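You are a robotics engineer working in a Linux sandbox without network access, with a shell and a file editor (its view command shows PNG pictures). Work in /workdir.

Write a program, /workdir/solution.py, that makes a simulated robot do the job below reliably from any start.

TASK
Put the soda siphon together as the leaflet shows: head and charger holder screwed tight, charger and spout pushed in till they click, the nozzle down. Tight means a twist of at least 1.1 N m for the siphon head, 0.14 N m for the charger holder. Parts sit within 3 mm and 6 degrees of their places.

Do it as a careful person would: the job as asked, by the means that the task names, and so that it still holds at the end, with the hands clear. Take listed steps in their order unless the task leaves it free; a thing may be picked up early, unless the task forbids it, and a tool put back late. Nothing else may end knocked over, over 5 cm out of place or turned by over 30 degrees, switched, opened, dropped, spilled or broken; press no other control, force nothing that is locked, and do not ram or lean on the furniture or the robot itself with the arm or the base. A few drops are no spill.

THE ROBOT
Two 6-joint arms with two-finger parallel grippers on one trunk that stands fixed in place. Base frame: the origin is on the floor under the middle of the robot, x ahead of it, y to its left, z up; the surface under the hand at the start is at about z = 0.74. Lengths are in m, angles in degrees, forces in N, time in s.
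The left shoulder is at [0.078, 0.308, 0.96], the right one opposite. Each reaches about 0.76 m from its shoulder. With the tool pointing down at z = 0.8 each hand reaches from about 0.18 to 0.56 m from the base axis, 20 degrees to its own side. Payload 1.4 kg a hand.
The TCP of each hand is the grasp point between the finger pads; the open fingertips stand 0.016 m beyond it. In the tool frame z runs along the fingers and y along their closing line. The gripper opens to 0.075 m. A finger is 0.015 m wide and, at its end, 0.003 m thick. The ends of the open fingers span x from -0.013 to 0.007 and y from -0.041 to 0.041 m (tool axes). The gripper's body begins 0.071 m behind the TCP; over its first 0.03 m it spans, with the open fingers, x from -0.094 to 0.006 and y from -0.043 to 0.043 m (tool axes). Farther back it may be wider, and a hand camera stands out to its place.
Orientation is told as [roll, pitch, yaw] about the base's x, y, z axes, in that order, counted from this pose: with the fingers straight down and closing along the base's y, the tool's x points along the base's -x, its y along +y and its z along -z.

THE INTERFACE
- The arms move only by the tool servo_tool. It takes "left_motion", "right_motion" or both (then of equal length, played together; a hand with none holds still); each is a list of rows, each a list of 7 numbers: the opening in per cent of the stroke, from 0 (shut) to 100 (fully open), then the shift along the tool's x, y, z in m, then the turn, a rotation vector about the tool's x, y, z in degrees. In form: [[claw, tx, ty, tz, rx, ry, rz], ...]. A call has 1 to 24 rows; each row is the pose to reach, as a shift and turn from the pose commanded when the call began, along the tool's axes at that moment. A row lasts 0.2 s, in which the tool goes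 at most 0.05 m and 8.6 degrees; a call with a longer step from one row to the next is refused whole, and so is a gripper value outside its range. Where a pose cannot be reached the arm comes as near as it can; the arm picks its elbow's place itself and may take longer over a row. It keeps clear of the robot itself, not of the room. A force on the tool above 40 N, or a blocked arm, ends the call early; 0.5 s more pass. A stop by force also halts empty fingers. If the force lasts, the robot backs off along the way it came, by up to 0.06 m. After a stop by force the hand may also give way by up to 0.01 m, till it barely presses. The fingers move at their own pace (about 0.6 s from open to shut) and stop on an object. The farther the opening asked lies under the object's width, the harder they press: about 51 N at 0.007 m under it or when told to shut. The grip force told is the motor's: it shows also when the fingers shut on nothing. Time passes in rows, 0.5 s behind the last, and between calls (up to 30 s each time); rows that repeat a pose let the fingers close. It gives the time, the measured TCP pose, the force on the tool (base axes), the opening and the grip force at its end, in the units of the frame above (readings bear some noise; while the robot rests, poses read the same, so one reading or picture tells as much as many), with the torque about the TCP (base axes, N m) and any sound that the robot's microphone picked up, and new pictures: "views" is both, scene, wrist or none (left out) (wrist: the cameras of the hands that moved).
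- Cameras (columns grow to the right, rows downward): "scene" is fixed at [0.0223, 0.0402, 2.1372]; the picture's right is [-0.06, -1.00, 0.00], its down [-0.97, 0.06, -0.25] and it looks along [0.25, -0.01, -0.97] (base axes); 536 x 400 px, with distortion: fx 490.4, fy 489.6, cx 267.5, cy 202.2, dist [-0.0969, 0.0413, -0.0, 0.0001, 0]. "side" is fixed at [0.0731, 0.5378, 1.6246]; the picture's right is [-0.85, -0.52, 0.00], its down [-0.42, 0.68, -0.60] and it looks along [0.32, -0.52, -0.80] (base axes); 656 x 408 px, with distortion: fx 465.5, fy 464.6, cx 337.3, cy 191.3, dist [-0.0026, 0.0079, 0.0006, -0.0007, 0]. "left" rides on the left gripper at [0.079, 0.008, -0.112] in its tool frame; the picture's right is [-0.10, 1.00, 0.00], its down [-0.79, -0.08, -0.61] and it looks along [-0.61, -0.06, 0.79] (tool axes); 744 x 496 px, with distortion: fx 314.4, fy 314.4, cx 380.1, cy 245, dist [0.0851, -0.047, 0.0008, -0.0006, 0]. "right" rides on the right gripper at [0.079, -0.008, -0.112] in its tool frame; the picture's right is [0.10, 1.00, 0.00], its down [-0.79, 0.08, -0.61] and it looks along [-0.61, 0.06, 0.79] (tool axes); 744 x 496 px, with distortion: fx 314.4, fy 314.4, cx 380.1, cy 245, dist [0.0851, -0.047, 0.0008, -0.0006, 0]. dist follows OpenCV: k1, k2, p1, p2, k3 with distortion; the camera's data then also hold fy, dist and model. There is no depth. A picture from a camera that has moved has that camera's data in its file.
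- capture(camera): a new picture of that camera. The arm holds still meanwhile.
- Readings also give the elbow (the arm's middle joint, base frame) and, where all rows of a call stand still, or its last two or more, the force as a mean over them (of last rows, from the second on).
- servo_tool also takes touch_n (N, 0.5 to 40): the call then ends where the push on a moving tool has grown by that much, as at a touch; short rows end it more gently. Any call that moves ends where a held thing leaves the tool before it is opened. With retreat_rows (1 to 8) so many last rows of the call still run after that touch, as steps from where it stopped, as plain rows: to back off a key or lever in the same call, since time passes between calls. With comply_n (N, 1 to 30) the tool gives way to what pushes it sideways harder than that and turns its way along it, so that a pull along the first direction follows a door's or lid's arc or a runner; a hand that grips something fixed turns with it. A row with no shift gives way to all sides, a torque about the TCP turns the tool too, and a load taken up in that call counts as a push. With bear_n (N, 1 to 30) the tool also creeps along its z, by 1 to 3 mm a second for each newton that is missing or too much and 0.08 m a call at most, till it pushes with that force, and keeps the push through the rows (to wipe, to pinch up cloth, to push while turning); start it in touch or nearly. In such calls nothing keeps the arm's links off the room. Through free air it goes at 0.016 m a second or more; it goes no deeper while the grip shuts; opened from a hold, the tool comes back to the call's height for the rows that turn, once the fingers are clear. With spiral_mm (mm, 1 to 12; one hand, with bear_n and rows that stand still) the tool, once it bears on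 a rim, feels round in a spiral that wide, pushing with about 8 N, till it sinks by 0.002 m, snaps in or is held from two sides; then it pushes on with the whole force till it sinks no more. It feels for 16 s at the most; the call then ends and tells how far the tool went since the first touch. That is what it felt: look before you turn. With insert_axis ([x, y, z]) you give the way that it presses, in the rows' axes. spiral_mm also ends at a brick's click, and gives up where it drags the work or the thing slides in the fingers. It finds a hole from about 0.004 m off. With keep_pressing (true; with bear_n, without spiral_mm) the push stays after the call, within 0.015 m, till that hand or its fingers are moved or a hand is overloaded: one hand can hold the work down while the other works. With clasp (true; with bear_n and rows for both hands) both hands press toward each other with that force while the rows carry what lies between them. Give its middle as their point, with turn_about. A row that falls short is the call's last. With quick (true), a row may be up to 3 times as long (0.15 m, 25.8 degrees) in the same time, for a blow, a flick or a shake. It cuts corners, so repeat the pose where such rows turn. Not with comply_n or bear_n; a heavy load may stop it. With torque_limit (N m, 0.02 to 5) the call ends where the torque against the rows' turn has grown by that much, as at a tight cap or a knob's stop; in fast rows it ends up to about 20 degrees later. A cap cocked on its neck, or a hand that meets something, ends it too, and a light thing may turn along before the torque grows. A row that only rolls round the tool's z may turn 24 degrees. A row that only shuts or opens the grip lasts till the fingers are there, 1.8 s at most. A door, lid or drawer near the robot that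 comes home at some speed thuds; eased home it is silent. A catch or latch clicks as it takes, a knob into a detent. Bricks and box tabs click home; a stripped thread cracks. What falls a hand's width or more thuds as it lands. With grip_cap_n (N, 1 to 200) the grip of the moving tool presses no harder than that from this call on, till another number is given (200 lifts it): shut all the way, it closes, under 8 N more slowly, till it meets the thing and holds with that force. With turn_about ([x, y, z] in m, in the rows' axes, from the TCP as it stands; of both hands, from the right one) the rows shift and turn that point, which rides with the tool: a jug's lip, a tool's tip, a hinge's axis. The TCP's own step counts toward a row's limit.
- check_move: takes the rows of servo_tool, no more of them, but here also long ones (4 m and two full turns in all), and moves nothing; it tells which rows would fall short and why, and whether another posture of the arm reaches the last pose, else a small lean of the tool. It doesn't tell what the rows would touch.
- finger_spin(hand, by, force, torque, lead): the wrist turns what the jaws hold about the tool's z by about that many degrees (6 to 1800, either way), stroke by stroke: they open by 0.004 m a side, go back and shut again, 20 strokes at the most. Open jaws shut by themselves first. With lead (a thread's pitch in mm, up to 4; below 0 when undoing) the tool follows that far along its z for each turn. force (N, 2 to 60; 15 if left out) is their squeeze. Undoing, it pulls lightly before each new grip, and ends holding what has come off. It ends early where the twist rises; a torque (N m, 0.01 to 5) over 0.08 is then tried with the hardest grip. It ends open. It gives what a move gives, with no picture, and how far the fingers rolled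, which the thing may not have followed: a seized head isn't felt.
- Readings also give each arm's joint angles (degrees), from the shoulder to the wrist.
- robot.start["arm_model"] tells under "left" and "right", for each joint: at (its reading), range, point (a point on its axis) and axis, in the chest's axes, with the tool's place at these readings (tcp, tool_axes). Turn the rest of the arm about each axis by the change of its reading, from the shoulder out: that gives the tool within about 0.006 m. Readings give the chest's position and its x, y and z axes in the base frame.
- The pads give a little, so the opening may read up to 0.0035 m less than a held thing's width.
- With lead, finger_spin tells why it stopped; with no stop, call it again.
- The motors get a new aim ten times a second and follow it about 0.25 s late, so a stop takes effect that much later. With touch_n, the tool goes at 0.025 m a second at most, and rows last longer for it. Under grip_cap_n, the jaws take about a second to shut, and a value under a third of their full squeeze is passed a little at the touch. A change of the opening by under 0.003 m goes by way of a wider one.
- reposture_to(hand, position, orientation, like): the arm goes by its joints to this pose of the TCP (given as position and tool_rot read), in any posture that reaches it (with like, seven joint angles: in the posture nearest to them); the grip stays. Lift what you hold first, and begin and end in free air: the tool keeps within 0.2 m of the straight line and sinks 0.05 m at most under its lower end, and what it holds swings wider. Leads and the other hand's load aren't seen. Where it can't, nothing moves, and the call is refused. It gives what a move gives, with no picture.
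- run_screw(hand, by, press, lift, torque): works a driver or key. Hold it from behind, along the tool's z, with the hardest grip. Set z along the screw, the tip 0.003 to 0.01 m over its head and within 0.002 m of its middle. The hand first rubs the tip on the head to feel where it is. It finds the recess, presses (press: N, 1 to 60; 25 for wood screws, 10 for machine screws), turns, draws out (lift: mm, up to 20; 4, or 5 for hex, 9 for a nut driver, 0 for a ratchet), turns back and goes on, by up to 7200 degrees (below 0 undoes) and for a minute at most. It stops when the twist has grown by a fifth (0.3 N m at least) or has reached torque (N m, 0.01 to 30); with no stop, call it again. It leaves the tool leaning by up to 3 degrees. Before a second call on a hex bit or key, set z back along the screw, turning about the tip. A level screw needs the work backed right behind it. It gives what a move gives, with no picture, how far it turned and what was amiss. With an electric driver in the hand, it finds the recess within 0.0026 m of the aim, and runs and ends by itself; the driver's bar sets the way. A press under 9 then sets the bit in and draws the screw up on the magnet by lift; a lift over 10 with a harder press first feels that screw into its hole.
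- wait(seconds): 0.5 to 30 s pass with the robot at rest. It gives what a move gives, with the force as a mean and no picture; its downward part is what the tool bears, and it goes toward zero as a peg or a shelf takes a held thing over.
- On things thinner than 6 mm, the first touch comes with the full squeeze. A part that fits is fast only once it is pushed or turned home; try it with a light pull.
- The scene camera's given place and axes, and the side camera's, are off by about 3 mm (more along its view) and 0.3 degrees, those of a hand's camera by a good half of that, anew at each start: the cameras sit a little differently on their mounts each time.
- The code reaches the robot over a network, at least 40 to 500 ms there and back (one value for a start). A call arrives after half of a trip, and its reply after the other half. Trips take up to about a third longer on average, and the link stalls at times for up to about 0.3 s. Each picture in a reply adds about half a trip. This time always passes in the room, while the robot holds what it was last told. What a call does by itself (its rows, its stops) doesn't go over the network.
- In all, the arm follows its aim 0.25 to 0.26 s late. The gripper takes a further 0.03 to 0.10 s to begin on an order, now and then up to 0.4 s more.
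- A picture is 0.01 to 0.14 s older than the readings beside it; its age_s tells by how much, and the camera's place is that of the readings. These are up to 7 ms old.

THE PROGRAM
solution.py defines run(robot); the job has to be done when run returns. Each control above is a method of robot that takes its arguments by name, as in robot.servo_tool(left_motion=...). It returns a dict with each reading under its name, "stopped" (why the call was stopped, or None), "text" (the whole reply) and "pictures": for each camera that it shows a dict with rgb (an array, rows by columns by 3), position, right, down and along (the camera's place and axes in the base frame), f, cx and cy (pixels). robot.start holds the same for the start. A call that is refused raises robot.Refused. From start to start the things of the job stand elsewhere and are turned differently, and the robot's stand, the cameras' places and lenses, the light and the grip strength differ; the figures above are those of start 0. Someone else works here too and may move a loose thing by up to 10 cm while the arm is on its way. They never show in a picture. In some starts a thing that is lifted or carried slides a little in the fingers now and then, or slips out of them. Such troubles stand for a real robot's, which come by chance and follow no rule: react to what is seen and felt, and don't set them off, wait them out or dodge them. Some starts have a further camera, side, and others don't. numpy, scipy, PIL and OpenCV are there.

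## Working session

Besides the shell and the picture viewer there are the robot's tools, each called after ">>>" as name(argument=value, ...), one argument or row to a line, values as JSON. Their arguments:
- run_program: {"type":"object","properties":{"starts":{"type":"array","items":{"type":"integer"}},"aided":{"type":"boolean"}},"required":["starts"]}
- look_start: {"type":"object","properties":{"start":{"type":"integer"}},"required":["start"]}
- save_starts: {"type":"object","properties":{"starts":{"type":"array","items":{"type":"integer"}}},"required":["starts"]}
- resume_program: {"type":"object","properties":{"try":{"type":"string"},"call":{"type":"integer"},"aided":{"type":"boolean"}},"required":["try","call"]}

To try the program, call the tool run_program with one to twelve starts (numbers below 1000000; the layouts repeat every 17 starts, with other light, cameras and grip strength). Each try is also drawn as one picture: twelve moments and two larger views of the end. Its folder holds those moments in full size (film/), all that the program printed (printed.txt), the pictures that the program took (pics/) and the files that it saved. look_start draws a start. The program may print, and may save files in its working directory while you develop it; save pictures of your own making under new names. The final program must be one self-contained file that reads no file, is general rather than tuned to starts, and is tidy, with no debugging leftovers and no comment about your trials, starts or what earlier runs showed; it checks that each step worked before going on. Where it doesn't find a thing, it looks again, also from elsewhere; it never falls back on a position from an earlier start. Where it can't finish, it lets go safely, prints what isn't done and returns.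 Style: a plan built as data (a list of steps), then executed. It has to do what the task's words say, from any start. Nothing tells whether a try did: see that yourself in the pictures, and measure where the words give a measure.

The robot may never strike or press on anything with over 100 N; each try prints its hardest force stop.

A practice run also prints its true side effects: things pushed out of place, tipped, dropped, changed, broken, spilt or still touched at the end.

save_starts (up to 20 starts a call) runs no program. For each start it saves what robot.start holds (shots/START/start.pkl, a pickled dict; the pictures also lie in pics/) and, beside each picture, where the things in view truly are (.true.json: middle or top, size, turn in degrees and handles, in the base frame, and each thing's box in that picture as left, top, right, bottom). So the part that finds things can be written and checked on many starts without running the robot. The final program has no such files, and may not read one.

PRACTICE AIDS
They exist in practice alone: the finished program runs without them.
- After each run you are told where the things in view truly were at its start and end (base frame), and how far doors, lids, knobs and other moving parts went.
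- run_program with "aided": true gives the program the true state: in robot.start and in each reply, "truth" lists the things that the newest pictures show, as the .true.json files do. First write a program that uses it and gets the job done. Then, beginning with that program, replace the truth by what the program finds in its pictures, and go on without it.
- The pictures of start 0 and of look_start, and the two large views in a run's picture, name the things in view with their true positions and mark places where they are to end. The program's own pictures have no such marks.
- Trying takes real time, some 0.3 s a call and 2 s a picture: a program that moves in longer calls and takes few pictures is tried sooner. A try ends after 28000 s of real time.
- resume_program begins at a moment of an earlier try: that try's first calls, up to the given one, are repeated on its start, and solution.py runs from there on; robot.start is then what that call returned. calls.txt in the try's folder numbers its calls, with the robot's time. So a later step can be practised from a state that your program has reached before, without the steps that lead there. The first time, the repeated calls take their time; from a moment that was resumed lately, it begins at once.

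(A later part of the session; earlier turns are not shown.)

View /workdir/v/a.png

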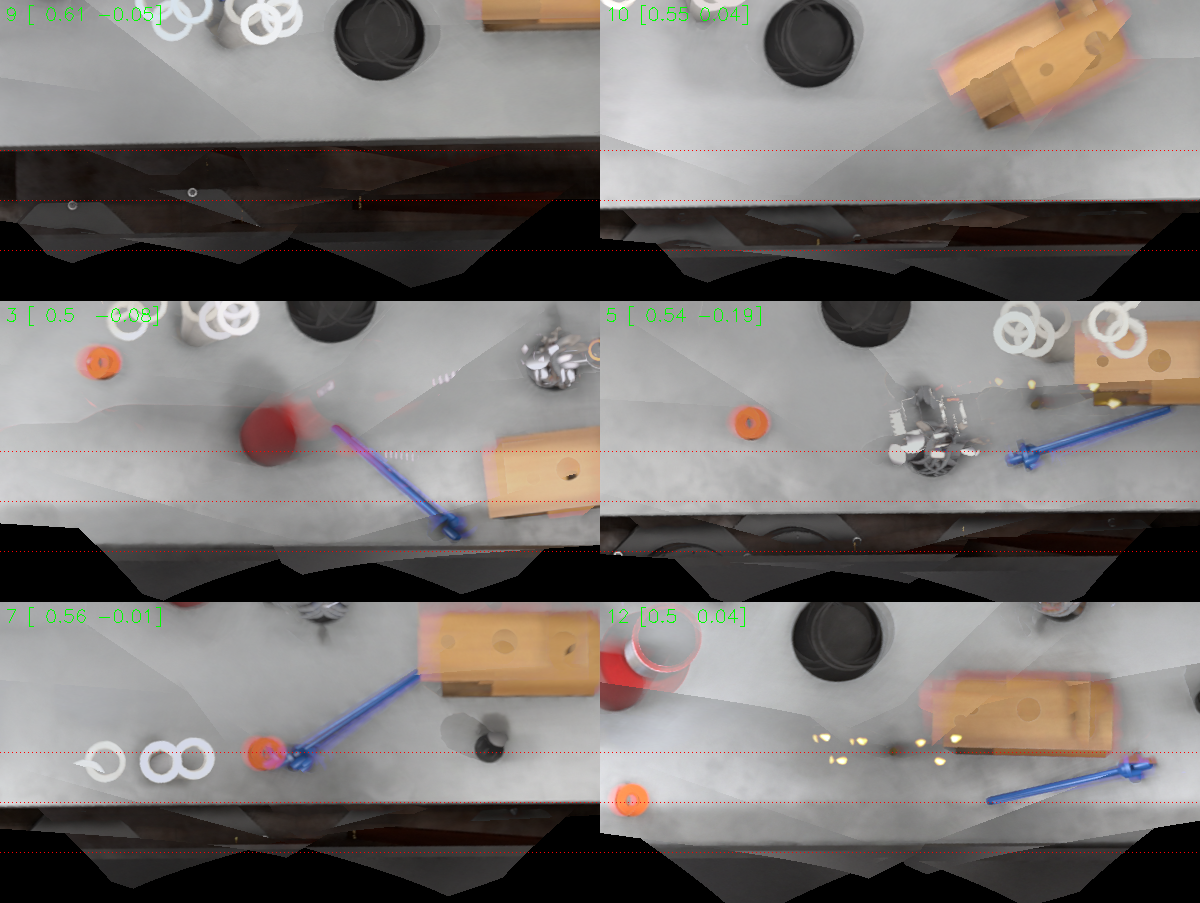

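```bash
cd /workdir; ls; wc -l src/*; cat mk.sh show.sh lib.py ed.py; cat src/a_geom.py src/b_shapes.py src/c_arm.py
```

```text
an1.py
an10.py
an11.py
an12.py
an13.py
an2.py
an20.py
an21.py
an22.py
an3.py
an4.py
an5.py
an6.py
an7.py
an8.py
an9.py
ba.py
boxfit.py
db3.pkl
db4.pkl
dev.py
dv.py
ed.py
explib.py
kin.py
lib.py
main_a.py
main_b.py
mk.sh
o1.txt
pics
pk.py
poses.pkl
runs
shots
show.sh
solution.py
src
start0
t1.py
t10.py
t11.py
t2.py
t3.py
t4.py
t5.py
t6.py
t7.py
t8.py
t9.py
truth.py
v
vt.py
x1.py
x2.py
  328 src/a_geom.py
   64 src/b_shapes.py
   84 src/c_arm.py
  186 src/d_belief.py
  259 src/e_vision.py
  233 src/f_find.py
  134 src/g_space.py
  187 src/h_motion.py
  235 src/i_plan.py
  206 src/j_job.py
   17 src/k_main.py
 1933 total
#!/bin/bash
# mk.sh [resume state] [extra file]: development build
cd /workdir
{ echo 'import os; os.environ["OMP_NUM_THREADS"]="1"; os.environ["OPENBLAS_NUM_THREADS"]="1"'; cat src/[a-y]_*.py dev.py pk.py; echo "RESUME = '${1:+/workdir/runs/$1}'"; [ -n "$2" ] && cat $2; } > solution.py
python3 -c "import ast;ast.parse(open('solution.py').read())"
#!/bin/bash
# show.sh RUN from-pattern [lines]
grep -v "go miss" /workdir/runs/$1/log.txt | awk "/$2/,0" | grep -v '^  File\|^    ~\|^    [a-z_]*(' | grep -v "^ #.*servo.*n[1-4] p.*/[0-9]*  *$" | sed 's/ T\[[^]]*\]//; s/  */ /g' | cut -c1-${4:-175} | head -${3:-70}
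import os; os.environ['OMP_NUM_THREADS']='1'; os.environ['OPENBLAS_NUM_THREADS']='1'
import glob,pickle,time
for _f in sorted(glob.glob('/workdir/src/[a-y]_*.py')): exec(compile(open(_f).read(),_f,'exec'))
from dv import *
exec(open('/workdir/pk.py').read())
np.set_printoptions(precision=2,suppress=True,linewidth=200)
cv2.setNumThreads(1)
NAMES={'siphon foot':'foot','siphon bottle':'bottle','neck sleeve':'sleeve','riser tube':'tube','head gasket':'gasket','siphon head':'head','siphon spout':'spout','soda charger':'charger','charger holder':'holder','drying block':'block','leaflet':'leaflet'}
def state(d,i):
    s,_,tr,_=pload(f'/workdir/runs/{d}/state{i}.pkl'); rig=Rig.__new__(Rig); vars(rig).update(s); return rig
fmt=lambda a:' '.join('  .' if not np.isfinite(x) else f'{x:3.0f}' for x in a)
def sub(f,a,b):
    f='/workdir/'+f; s=open(f).read(); assert s.count(a)==1,(f,a,s.count(a)); open(f,'w').write(s.replace(a,b))
def between(f,a,b,new):
    f='/workdir/'+f; s=open(f).read(); i=s.index(a); j=s.index(b,i+1) if b else len(s); open(f,'w').write(s[:i]+new+s[j:])
import copy
import dataclasses
import functools
import itertools

import cv2
import numpy as np
from numpy.lib.stride_tricks import sliding_window_view
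from scipy.sparse.csgraph import dijkstra
from scipy.spatial import ConvexHull
from scipy.spatial.distance import cdist
from scipy.spatial.transform import Rotation

MM = 0.001
X, Y, Z = np.eye(3)


# ---------------------------------------------------------------- geometry

def dot(a, b):
    return np.einsum("...i,...i", a, b)


def cross(a, b):
    return a[..., [1, 2, 0]] * b[..., [2, 0, 1]] - a[..., [2, 0, 1]] * b[..., [1, 2, 0]]


def norm(v):
    return np.sqrt(dot(v, v))


def unit(v):
    v = np.asarray(v, float)
    return v / np.maximum(norm(v), 1e-12)[..., None]


def skew(v):
    return cross(np.eye(3), np.asarray(v, float)[..., None, :])


def rot_exp(w):
    angle, K = norm(w)[..., None, None], skew(unit(w))
    return np.eye(3) + np.sin(angle) * K + (1 - np.cos(angle)) * K @ K


def rot_log(R):
    return Rotation.from_matrix(R.reshape(-1, 3, 3)).as_rotvec().reshape(R.shape[:-1])


def turn(axis, degrees):
    return rot_exp(unit(axis) * np.radians(degrees)[..., None])


def angle_about(axis, a, b):
    """The turn about the axis that brings a toward b, in radians."""
    return np.arctan2(dot(axis, cross(a, b)), dot(a, b) - dot(a, axis) * dot(b, axis))


def degrees_between(a, b):
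    return np.degrees(np.arctan2(norm(cross(a, b)), dot(a, b)))


def pose(p=(0, 0, 0), R=np.eye(3)):
    T = np.zeros(np.broadcast_shapes(np.shape(p)[:-1], np.shape(R)[:-2]) + (4, 4))
    T[..., :3, :3], T[..., :3, 3], T[..., 3, 3] = R, p, 1
    return T


def origin(T):
    return T[..., :3, 3]


def axes(T):
    return T[..., :3, :3]


def rotate(R, v):
    return (R @ np.asarray(v, float)[..., None])[..., 0]


def inverse(T):
    R = np.swapaxes(axes(T), -1, -2)
    return pose(-rotate(R, origin(T)), R)


def apply(T, points):
    """Points given in the axes of T (or of each T), in the axes that T is given in."""
    points = np.asarray(points, float)
    if points.ndim == 1:
        return rotate(axes(T), points) + origin(T)
    return points @ np.swapaxes(axes(T), -1, -2) + origin(T)[..., None, :]


def shifted(T, by):
    return pose(origin(T) + by, axes(T))


def nudged(T, twist):
    """T shifted by twist[:3] and turned about its own origin by twist[3:]."""
    return pose(origin(T) + twist[..., :3], rot_exp(twist[..., 3:]) @ axes(T))


def twist_to(A, B):
    return np.concatenate([origin(B) - origin(A), rot_log(axes(B) @ np.swapaxes(axes(A), -1, -2))], -1)


def carry(lever):
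    """Maps a twist about a point to the same twist about point + lever."""
    M = np.eye(6)
    M[:3, 3:] = -skew(lever)
    return M


def both(R):
    """Turns both halves of a twist."""
    return np.kron(np.eye(2), R)


def spread(mm, degrees):
    """The covariance of a twist with these standard deviations."""
    return np.diag(np.r_[np.broadcast_to(mm, 3) * MM, np.radians(np.broadcast_to(degrees, 3))] ** 2)


def orthonormal(R):
    u, _, vt = np.linalg.svd(R)
    return u @ vt


class Lens:
    """A pinhole camera with OpenCV's distortion."""

    def __init__(self, picture):
        self.f = np.array([picture["f"], picture.get("fy", picture["f"])], float)
        self.c = np.array([picture["cx"], picture["cy"]], float)
        self.dist = np.array(picture.get("dist", np.zeros(5)), float)
        self.size = np.array(picture["rgb"].shape[1::-1])

    def pixels(self, points):
        """Pixels of points given in the camera's axes; far outside where they cannot show."""
        depth = points[..., 2]
        x, y = (points[..., i] / np.maximum(depth, 1e-6) for i in (0, 1))
        k1, k2, p1, p2, k3 = self.dist
        r2 = x * x + y * y
        unseen = (depth < 0.01) | (r2 > 1.9)
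        r2 = np.minimum(r2, 1.9)
        gain = 1 + r2 * (k1 + r2 * (k2 + r2 * k3))
        uv = np.stack([x * gain + 2 * p1 * x * y + p2 * (r2 + 2 * x * x),
                       y * gain + 2 * p2 * x * y + p1 * (r2 + 2 * y * y)], -1) * self.f + self.c
        uv[unseen] = -1000.0
        return uv

    def rays(self, uv):
        K = np.array([[self.f[0], 0, self.c[0]], [0, self.f[1], self.c[1]], [0, 0, 1]])
        xy = cv2.undistortPoints(np.asarray(uv, float).reshape(-1, 1, 2), K, self.dist)[:, 0]
        return unit(np.c_[xy, np.ones(len(xy))])

    def inside(self, uv, margin=0):
        return np.all((uv >= margin) & (uv <= self.size - 1 - margin), axis=-1)


# ---------------------------------------------------------------- shapes

def spaced(counts):
    """Spreads so many points over each of some lines: the line and the share of the way for each point."""
    counts = counts.astype(int)
    which = np.repeat(np.arange(len(counts)), counts)
    return which, (np.arange(len(which)) - (np.cumsum(counts) - counts)[which] + 0.5) / counts[which]


class Lathe:
    """A solid of revolution. The profile lists (radius, height, surface) in mm, from the bottom
    outwards and up; each surface is that of the face which ends at its point."""

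    def __init__(self, profile, origin=(0, 0, 0), axis=Z):
        self.rz = np.array([p[:2] for p in profile], float) * MM
        self.surface = np.array([SURFACES.index(p[2]) for p in profile[1:]])
        self.origin, self.axis = np.array(origin, float) * MM, unit(axis)

    def rim_points(self, count=12):
        across = unit(cross(self.axis, X if abs(self.axis[0]) < 0.9 else Y))
        a = np.linspace(0, 2 * np.pi, count, endpoint=False)
        ring = np.outer(np.cos(a), across) + np.outer(np.sin(a), cross(self.axis, across))
        return np.vstack([self.origin + z * self.axis + r * ring for r, z in self.rz])

    def filling(self):
        """Balls along the axis, each as wide as the solid is there, and points round its widest rim."""
        low, high = self.rz[:, 1].min(), self.rz[:, 1].max()
        heights = np.linspace(low, high, int((high - low) / 0.011) + 2)
        inner = np.minimum(heights - low, high - heights)
        outer = [self.rz[np.argmin(np.abs(self.rz[:, 1] - z) - self.rz[:, 0]), 0] for z in heights]
        balls = np.c_[self.origin + heights[:, None] * self.axis, np.minimum(inner, outer)]
        rims = self.rim_points(10).reshape(-1, 10, 3)[[1, self.rz[:, 0].argmax()]].reshape(-1, 3)
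        return np.vstack([balls, np.c_[rims, np.zeros(len(rims))]])

    def distance(self, points):
        """Signed distance from the surface."""
        height = (points - self.origin) @ self.axis
        rho = norm(points - self.origin - height[:, None] * self.axis)
        starts, spans = self.rz[:-1], np.diff(self.rz, axis=0)
        offset = np.c_[rho, height][:, None] - starts
        gap = norm(offset - np.clip(dot(offset, spans) / dot(spans, spans), 0, 1)[..., None] * spans).min(1)
        share = offset[..., 1] / np.where(spans[:, 1] == 0, 1e-12, spans[:, 1])
        crossings = ((share >= 0) & (share < 1) & (share * spans[:, 0] > offset[..., 0])).sum(1)
        return np.where(crossings % 2, -gap, gap)

    def cast(self, eye, rays):
        """Distance and surface of each ray's first hit."""
        e = eye - self.origin
        ez, dz = e @ self.axis, (rays @ self.axis)[:, None]
        r0, z0 = self.rz[:-1].T
        dr, dh = np.diff(self.rz, axis=0).T
        dh = np.where(np.abs(dh) < 2e-5, 2e-5, dh)
        slope = dr / dh
        b0, b1 = r0 + slope * (ez - z0), slope * dz
        a = 1 - dz * dz - b1 * b1
        b = (rays @ e)[:, None] - ez * dz - b0 * b1
        disc = b * b - a * (e @ e - ez * ez - b0 * b0)
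        root = np.sqrt(np.maximum(disc, 0))
        best = np.full(disc.shape, np.inf)
        for sign in (-1, 1):
            t = (sign * root - b) / np.where(np.abs(a) < 1e-12, 1e-12, a)
            s = (ez + t * dz - z0) / dh
            best = np.where((disc > 0) & (t > 0) & (s >= 0) & (s <= 1), np.minimum(best, t), best)
        return best.min(1), self.surface[best.argmin(1)]

    def edges(self, eye, spacing):
        """Points on the creases and on the outline as seen from the eye, with their tangents."""
        e = eye - self.origin
        height = e @ self.axis
        out = e - height * self.axis
        rho, e1 = max(norm(out), 1e-6), unit(out)
        frame = np.array([e1, cross(self.axis, e1), self.axis])
        rings = self.rz[self.rz[:, 0] > 0]
        which, share = spaced(np.maximum(12, 2 * np.pi * rings[:, 0] / spacing))
        (r, z), cos, sin = rings[which].T, np.cos(2 * np.pi * share), np.sin(2 * np.pi * share)
        points, tangents = [np.c_[r * cos, r * sin, z]], [np.c_[-sin, cos, 0 * z]]
        starts, spans = self.rz[:-1], np.diff(self.rz, axis=0)
        facing = (starts[:, 0] + spans[:, 0] / np.where(spans[:, 1] == 0, 1e-9, spans[:, 1]) * (height - starts[:, 1])) / rho
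        which, share = spaced(np.maximum(1, norm(spans) / spacing) * (np.abs(facing) < 1))
        (r, z), (dr, dz), cos = (starts[which] + share[:, None] * spans[which]).T, spans[which].T, facing[which]
        for sin in np.sqrt(1 - cos * cos) * [[-1], [1]]:
            points.append(np.c_[r * cos, r * sin, z])
            tangents.append(unit(np.c_[dr * cos, dr * sin, dz]))
        return np.vstack(points) @ frame + self.origin, np.vstack(tangents) @ frame


class Hull:
    """The convex hull of some corners, given in mm."""

    def __init__(self, corners, surface):
        self.corners = np.array(corners, float) * MM
        hull = ConvexHull(self.corners)
        self.planes, self.surface = hull.equations, SURFACES.index(surface)
        self.lines = np.array([self.corners[np.delete(hull.simplices[i], k)]
                               for i in range(len(hull.simplices)) for k, j in enumerate(hull.neighbors[i])
                               if j > i and self.planes[i, :3] @ self.planes[j, :3] < 0.999])
        self.planes = np.unique(self.planes.round(8), axis=0)

    def rim_points(self):
        return self.corners

    def filling(self):
        return np.c_[self.corners, np.zeros(len(self.corners))]

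    def distance(self, points):
        """Signed distance from the surface; a little short of it off the edges."""
        return (points @ self.planes[:, :3].T + self.planes[:, 3]).max(1)

    def cast(self, eye, rays):
        rate = rays @ self.planes[:, :3].T
        t = -(self.planes[:, :3] @ eye + self.planes[:, 3]) / np.where(np.abs(rate) < 1e-12, 1e-12, rate)
        enter = np.where(rate < 0, t, -np.inf).max(1)
        leave = np.where(rate < 0, np.inf, t).min(1)
        return np.where((enter < leave) & (enter > 0), enter, np.inf), np.full(len(rays), self.surface)

    def edges(self, eye, spacing):
        spans = self.lines[:, 1] - self.lines[:, 0]
        which, share = spaced(np.maximum(1, norm(spans) / spacing))
        return self.lines[which, 0] + share[:, None] * spans[which], unit(spans)[which]


def ball_around(points):
    centre = (points.min(0) + points.max(0)) / 2
    return np.r_[centre, norm(points - centre).max() * 1.05]


class Shape:
    """Some solids that move as one. The blanks hide what is behind them but give no edges."""

    def __init__(self, *solids, blanks=()):
        self.solids, self.blanks = solids, tuple(blanks)
        rims = [s.rim_points() for s in self.solids + self.blanks]
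        self.balls = np.array([ball_around(points) for points in rims])
        *self.centre, self.radius = ball_around(np.vstack(rims))
        self.filling = np.vstack([s.filling() for s in self.solids + self.blanks])

    def gap(self, T, centres, radii, far):
        """How far some balls are from the shape at the pose T, up to far."""
        gap = np.full(centres.shape[:-1], far)
        radii = np.broadcast_to(radii, gap.shape)
        chosen = np.nonzero(norm(centres - apply(T, self.centre)) < self.radius + far + radii)
        if len(chosen[0]):
            points = apply(inverse(T), centres[chosen])
            gap[chosen] = np.min([s.distance(points) for s in self.solids + self.blanks], 0) - radii[chosen]
        return gap

    def cast(self, T, rays):
        """Distance and surface of the first hit of rays from the origin, with the shape at the pose T."""
        eye, rays = origin(inverse(T)), rays @ axes(T)
        depth, surface = np.full(len(rays), np.inf), np.zeros(len(rays), int)
        towards = self.balls[:, :3] - eye
        clear = dot(towards, towards) - self.balls[:, 3] ** 2
        near = (towards @ rays.T > np.sqrt(np.abs(clear))[:, None]) | (clear < 0)[:, None]
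        for i in np.flatnonzero(near.any(1)):
            chosen = np.flatnonzero(near[i])
            d, s = (self.solids + self.blanks)[i].cast(eye, rays[chosen])
            nearer = d < depth[chosen]
            depth[chosen[nearer]], surface[chosen[nearer]] = d[nearer], s[nearer]
        return depth, surface

    def edges(self, eye, spacing):
        points, tangents = zip(*(s.edges(eye, spacing) for s in self.solids))
        return np.vstack(points), np.vstack(tangents)


def box(xs, ys, zs):
    return [(x, y, z) for x in xs for y in ys for z in zs]


SURFACES = ("none", "hand", "black", "black top", "red", "chrome", "white", "white top", "blue",
            "orange", "gold", "gold top", "wood", "hole", "paper")


def rod(a, b, radius, surface):
    length = norm(np.subtract(b, a))
    return Lathe([(0, 0, ""), (radius, 0, surface), (radius, length, surface), (0, length, surface)],
                 a, np.subtract(b, a))


SHAPES = {
    "foot": Shape(Lathe([(0, 0, ""), (44.9, 0, "black"), (44.9, 4.8, "black"), (35.5, 21.8, "black"),
                         (32.5, 21.8, "black top"), (32.5, 5, "black"), (0, 5, "black top")])),
    "bottle": Shape(Lathe([(0, 0, ""), (26.5, 0, "red"), (29.8, 4, "red"), (29.8, 117, "red"), (28.4, 121.4, "red"),
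                           (17.6, 142.7, "red"), (17.6, 165, "chrome"), (14.3, 165, "red"), (14.3, 140, "chrome"),
                           (0, 140, "chrome")])),
    "sleeve": Shape(Lathe([(9.2, 0, ""), (12, 0, "white"), (13.6, 4, "white"), (13.6, 50, "white"), (17.6, 50, "white"),
                           (17.6, 56, "white"), (10.7, 56, "white top"), (9.2, 54, "white top"), (9.2, 0, "white")])),
    "tube": Shape(Lathe([(0, 0, ""), (4, 0, "blue"), (4, 138.5, "blue"), (9, 144.3, "blue"), (9, 150, "blue"),
                         (14.8, 150, "blue"), (14.8, 155, "blue"), (5.3, 155, "blue"), (5.3, 169, "blue"),
                         (4, 171, "blue"), (2.8, 171, "blue"), (0, 171, "hole")])),
    "gasket": Shape(Lathe([(6.2, 0, ""), (16, 0, "orange"), (16, 6.5, "orange"), (6.2, 6.5, "orange"),
                           (6.2, 0, "orange")])),
    "head": Shape(Lathe([(0, 0, ""), (24, 0, "chrome"), (24, 3, "chrome"), (24.8, 3, "black"), (24.8, 19.8, "black"),
                         (24, 19.8, "black"), (24.5, 22.7, "chrome"), (18, 32, "chrome"),
                         (18, 51, "chrome"), (12, 57.2, "chrome"), (0, 57.2, "chrome")]),
                  Lathe([(0, 10, ""), (9.3, 10, "chrome"), (9.3, 32.3, "chrome"), (5, 32.3, "chrome"), (5, 20, "hole"),
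                         (0, 20, "hole")], (0, 0, 45), -Y),
                  Lathe([(0, 27, ""), (13.1, 27, "chrome"), (13.1, 42.2, "chrome"), (10.1, 42.2, "chrome"), (10.1, 53, "gold"),
                         (8.8, 54.4, "gold top"), (6, 54.4, "gold top"), (6, 44, "gold"), (0, 44, "gold")], (52, 0, 0)),
                  rod((0, 3, 58), (0, 23, 63.8), 4.1, "black"), rod((0, 23, 63.8), (0, 41, 49), 4.1, "black"),
                  rod((0, 40.4, 51), (0, 47, 21), 4.1, "black"),
                  blanks=[Hull(box((12, 40), (-5, 5), (31, 41)), "chrome")]),
    "spout": Shape(Lathe([(0, -28, ""), (8.1, -28, "black"), (8.1, 0, "black"), (4.6, 0, "black"), (4.6, 10.2, "black"),
                          (3.7, 12, "black"), (0, 12, "black")], axis=X),
                   Lathe([(0, -27, ""), (4.6, -27, "black"), (4.6, -5, "black"), (7.3, -5, "black"), (7.3, 5, "black"),
                          (5.1, 7, "black"), (0, 7, "black")], (-35.7, 0, 0))),
    "charger": Shape(Lathe([(0, 0, ""), (4, 0, "gold"), (4, 8.7, "gold"), (8.9, 21, "gold"), (8.9, 57, "gold"),
                            (6.9, 62.5, "gold"), (0, 65.5, "gold")])),
    "holder": Shape(Lathe([(0, 0, ""), (14.2, 0, "black"), (14.2, 34.5, "black"), (15.1, 37, "black"),
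                           (15.1, 61.5, "black"), (10.9, 72, "black"), (0, 73, "black")])),
    "block": Shape(Hull(box((-75, 75), (-35, 35), (0, 40)), "wood")),
    "leaflet": Shape(blanks=[Hull(box((0, 170), (-212, 212), (0,)) + box((165,), (-212, 212), (255,)), "paper")]),
}

FINGER = ([(5.5, 0, 16), (-6, 0, 16), (5.5, 2.3, 16), (-6, 2.3, 16), (-11, 0, 8), (5, 0, -8), (5, 8.3, -8),
           (-22, 0, -8), (-22, 4, -8)],
          [(5, 0, -8), (5, 8.3, -8), (-22, 0, -8), (-22, 4, -8), (5, 24.5, -50), (5, 3, -50), (-58, 0, -50),
           (-58, 10, -50)],
          box((5, -94), (2, 25.5), (-50, -68)))


def hand_shape(side, width):
    """The gripper in its tool frame at this opening."""
    half, flip = width / 2 / MM, 1 if side == "right" else -1
    fingers = [[Hull([(x, sign * (half + y), z) for x, y, z in corners], "hand") for corners in FINGER]
               for sign in (-1, 1)]
    slide = Hull(box((4, -40), (-flip * (half + 25), flip * (36 - half)), (-59, -70)), "hand")
    body = Hull(box((2, -94), (-45, 43), (-69, -101)), "hand")
    wrist = Lathe([(0, -170, ""), (31, -170, "hand"), (31, -90, "hand"), (0, -90, "hand")], (-44, 0, 0))
    return Shape(*fingers[0][:2], *fingers[1][:2], blanks=(fingers[0][2], fingers[1][2], slide, body, wrist))



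# ---------------------------------------------------------------- the arms' joints

SIDES = ("left", "right")
OTHER = {"left": "right", "right": "left"}
OUTWARD = {"left": 1, "right": -1}
JOINTS = [0, 1, 3, 4, 5, 6]
DOWN = np.diag([-1.0, 1.0, -1.0])
WRIST = np.array([-44, 0, -166]) * MM
HAND_WEIGHT_AT = np.array([-40, 0, -120]) * MM


def read_pose(reply, side):
    R = Rotation.from_euler("xyz", reply[side + "_tool_rot"], degrees=True).as_matrix()
    return pose(reply[side + "_position"], R @ DOWN)


class Chain:
    """An arm as its readings count it. All methods take one posture or many."""

    def __init__(self, start, side):
        model = start["arm_model"][side]
        chest = pose(start["chest position"], orthonormal(np.transpose(start["chest axes"])))
        self.side = side
        self.zero, self.limits = np.radians(model["at"])[JOINTS], np.radians(model["range"])[JOINTS]
        self.points = apply(chest, np.array(model["point"])[JOINTS])
        self.axes = unit(np.array(model["axis"])[JOINTS]) @ axes(chest).T
        self.tool = chest @ pose(model["tcp"], orthonormal(np.transpose(model["tool_axes"])))
        self.spins = np.zeros((6, 4, 4))
        self.spins[:, :3, :3], self.spins[:, :3, 3] = skew(self.axes), cross(self.points, self.axes)

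    def frames(self, q):
        """The tool's pose, and the joints' axes and points."""
        angle = (q - self.zero)[..., None, None]
        steps = np.eye(4) + np.sin(angle) * self.spins + (1 - np.cos(angle)) * (self.spins @ self.spins)
        for i in range(1, 6):
            steps[..., i, :, :] = steps[..., i - 1, :, :] @ steps[..., i, :, :]
        R = axes(steps)
        return steps[..., 5, :, :] @ self.tool, rotate(R, self.axes), rotate(R, self.points) + origin(steps)

    def jacobian(self, q):
        T, along, points = self.frames(q)
        return T, np.swapaxes(np.concatenate([cross(along, origin(T)[..., None, :] - points), along], -1), -1, -2)

    def levers(self, q):
        """The lever of the hand's weight about each joint."""
        T, along, points = self.frames(q)
        return dot(cross(apply(T, HAND_WEIGHT_AT)[..., None, :] - points, -Z), along)

    def refine(self, q, goal, rounds=2, damping=1e-3):
        weight = np.array([1, 1, 1, 0.15, 0.15, 0.15])
        for _ in range(rounds):
            T, J = self.jacobian(q)
            Jt = np.swapaxes(J, -1, -2) * weight ** 2
            step = rotate(np.linalg.inv(Jt @ J + damping ** 2 * np.eye(6)) @ Jt, twist_to(T, goal))
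            q = q + np.clip(step, -0.05, 0.05)
        return q

    def solve(self, goal):
        """The elbow-up posture for a pose of the tool, and by how many metres the arm could reach farther."""
        a, p = self.axes, self.points
        wrist0, wrist = apply(self.tool, WRIST), apply(goal, WRIST)
        swing = angle_about(a[0], wrist0 - p[0], wrist - p[0])
        back = rot_exp(-swing[..., None] * a[0])
        wrist, R = rotate(back, wrist - p[0]) + p[0], back @ axes(goal)
        pitch = angle_about(a[1], self.tool[:3, 2], R[..., 2])
        R = rot_exp(-pitch[..., None] * a[1]) @ R
        yaw = angle_about(a[4], self.tool[:3, 2], R[..., 2])
        roll = angle_about(a[5], self.tool[:3, 0], (rot_exp(-yaw[..., None] * a[4]) @ R)[..., 0])
        span = wrist - rotate(rot_exp(pitch[..., None] * a[1]), wrist0 - p[3]) - p[1]
        upper, fore = p[2] - p[1], p[3] - p[2]
        cos = (norm(span) ** 2 - upper @ upper - fore @ fore) / (2 * norm(upper) * norm(fore))
        elbow = np.arccos(np.clip(cos, -1, 1)) - angle_about(a[1], upper, fore)
        lift = angle_about(a[1], upper + rotate(rot_exp(elbow[..., None] * a[1]), fore), span)
        q = self.zero + np.stack([swing, lift, elbow, pitch - lift - elbow, yaw, roll], -1)
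        middle = self.limits.mean(1)
        q = (q - middle + np.pi) % (2 * np.pi) - np.pi + middle
        return self.refine(q, goal, 1, 0.01), norm(upper) + norm(fore) - norm(span)

    def read(self, reply):
        """The joint angles, sharpened by the finer reading of the tool's place."""
        q = np.radians(reply[self.side + "_joint angles"])[JOINTS]
        return self.refine(q, read_pose(reply, self.side), 1, 0.06)
```

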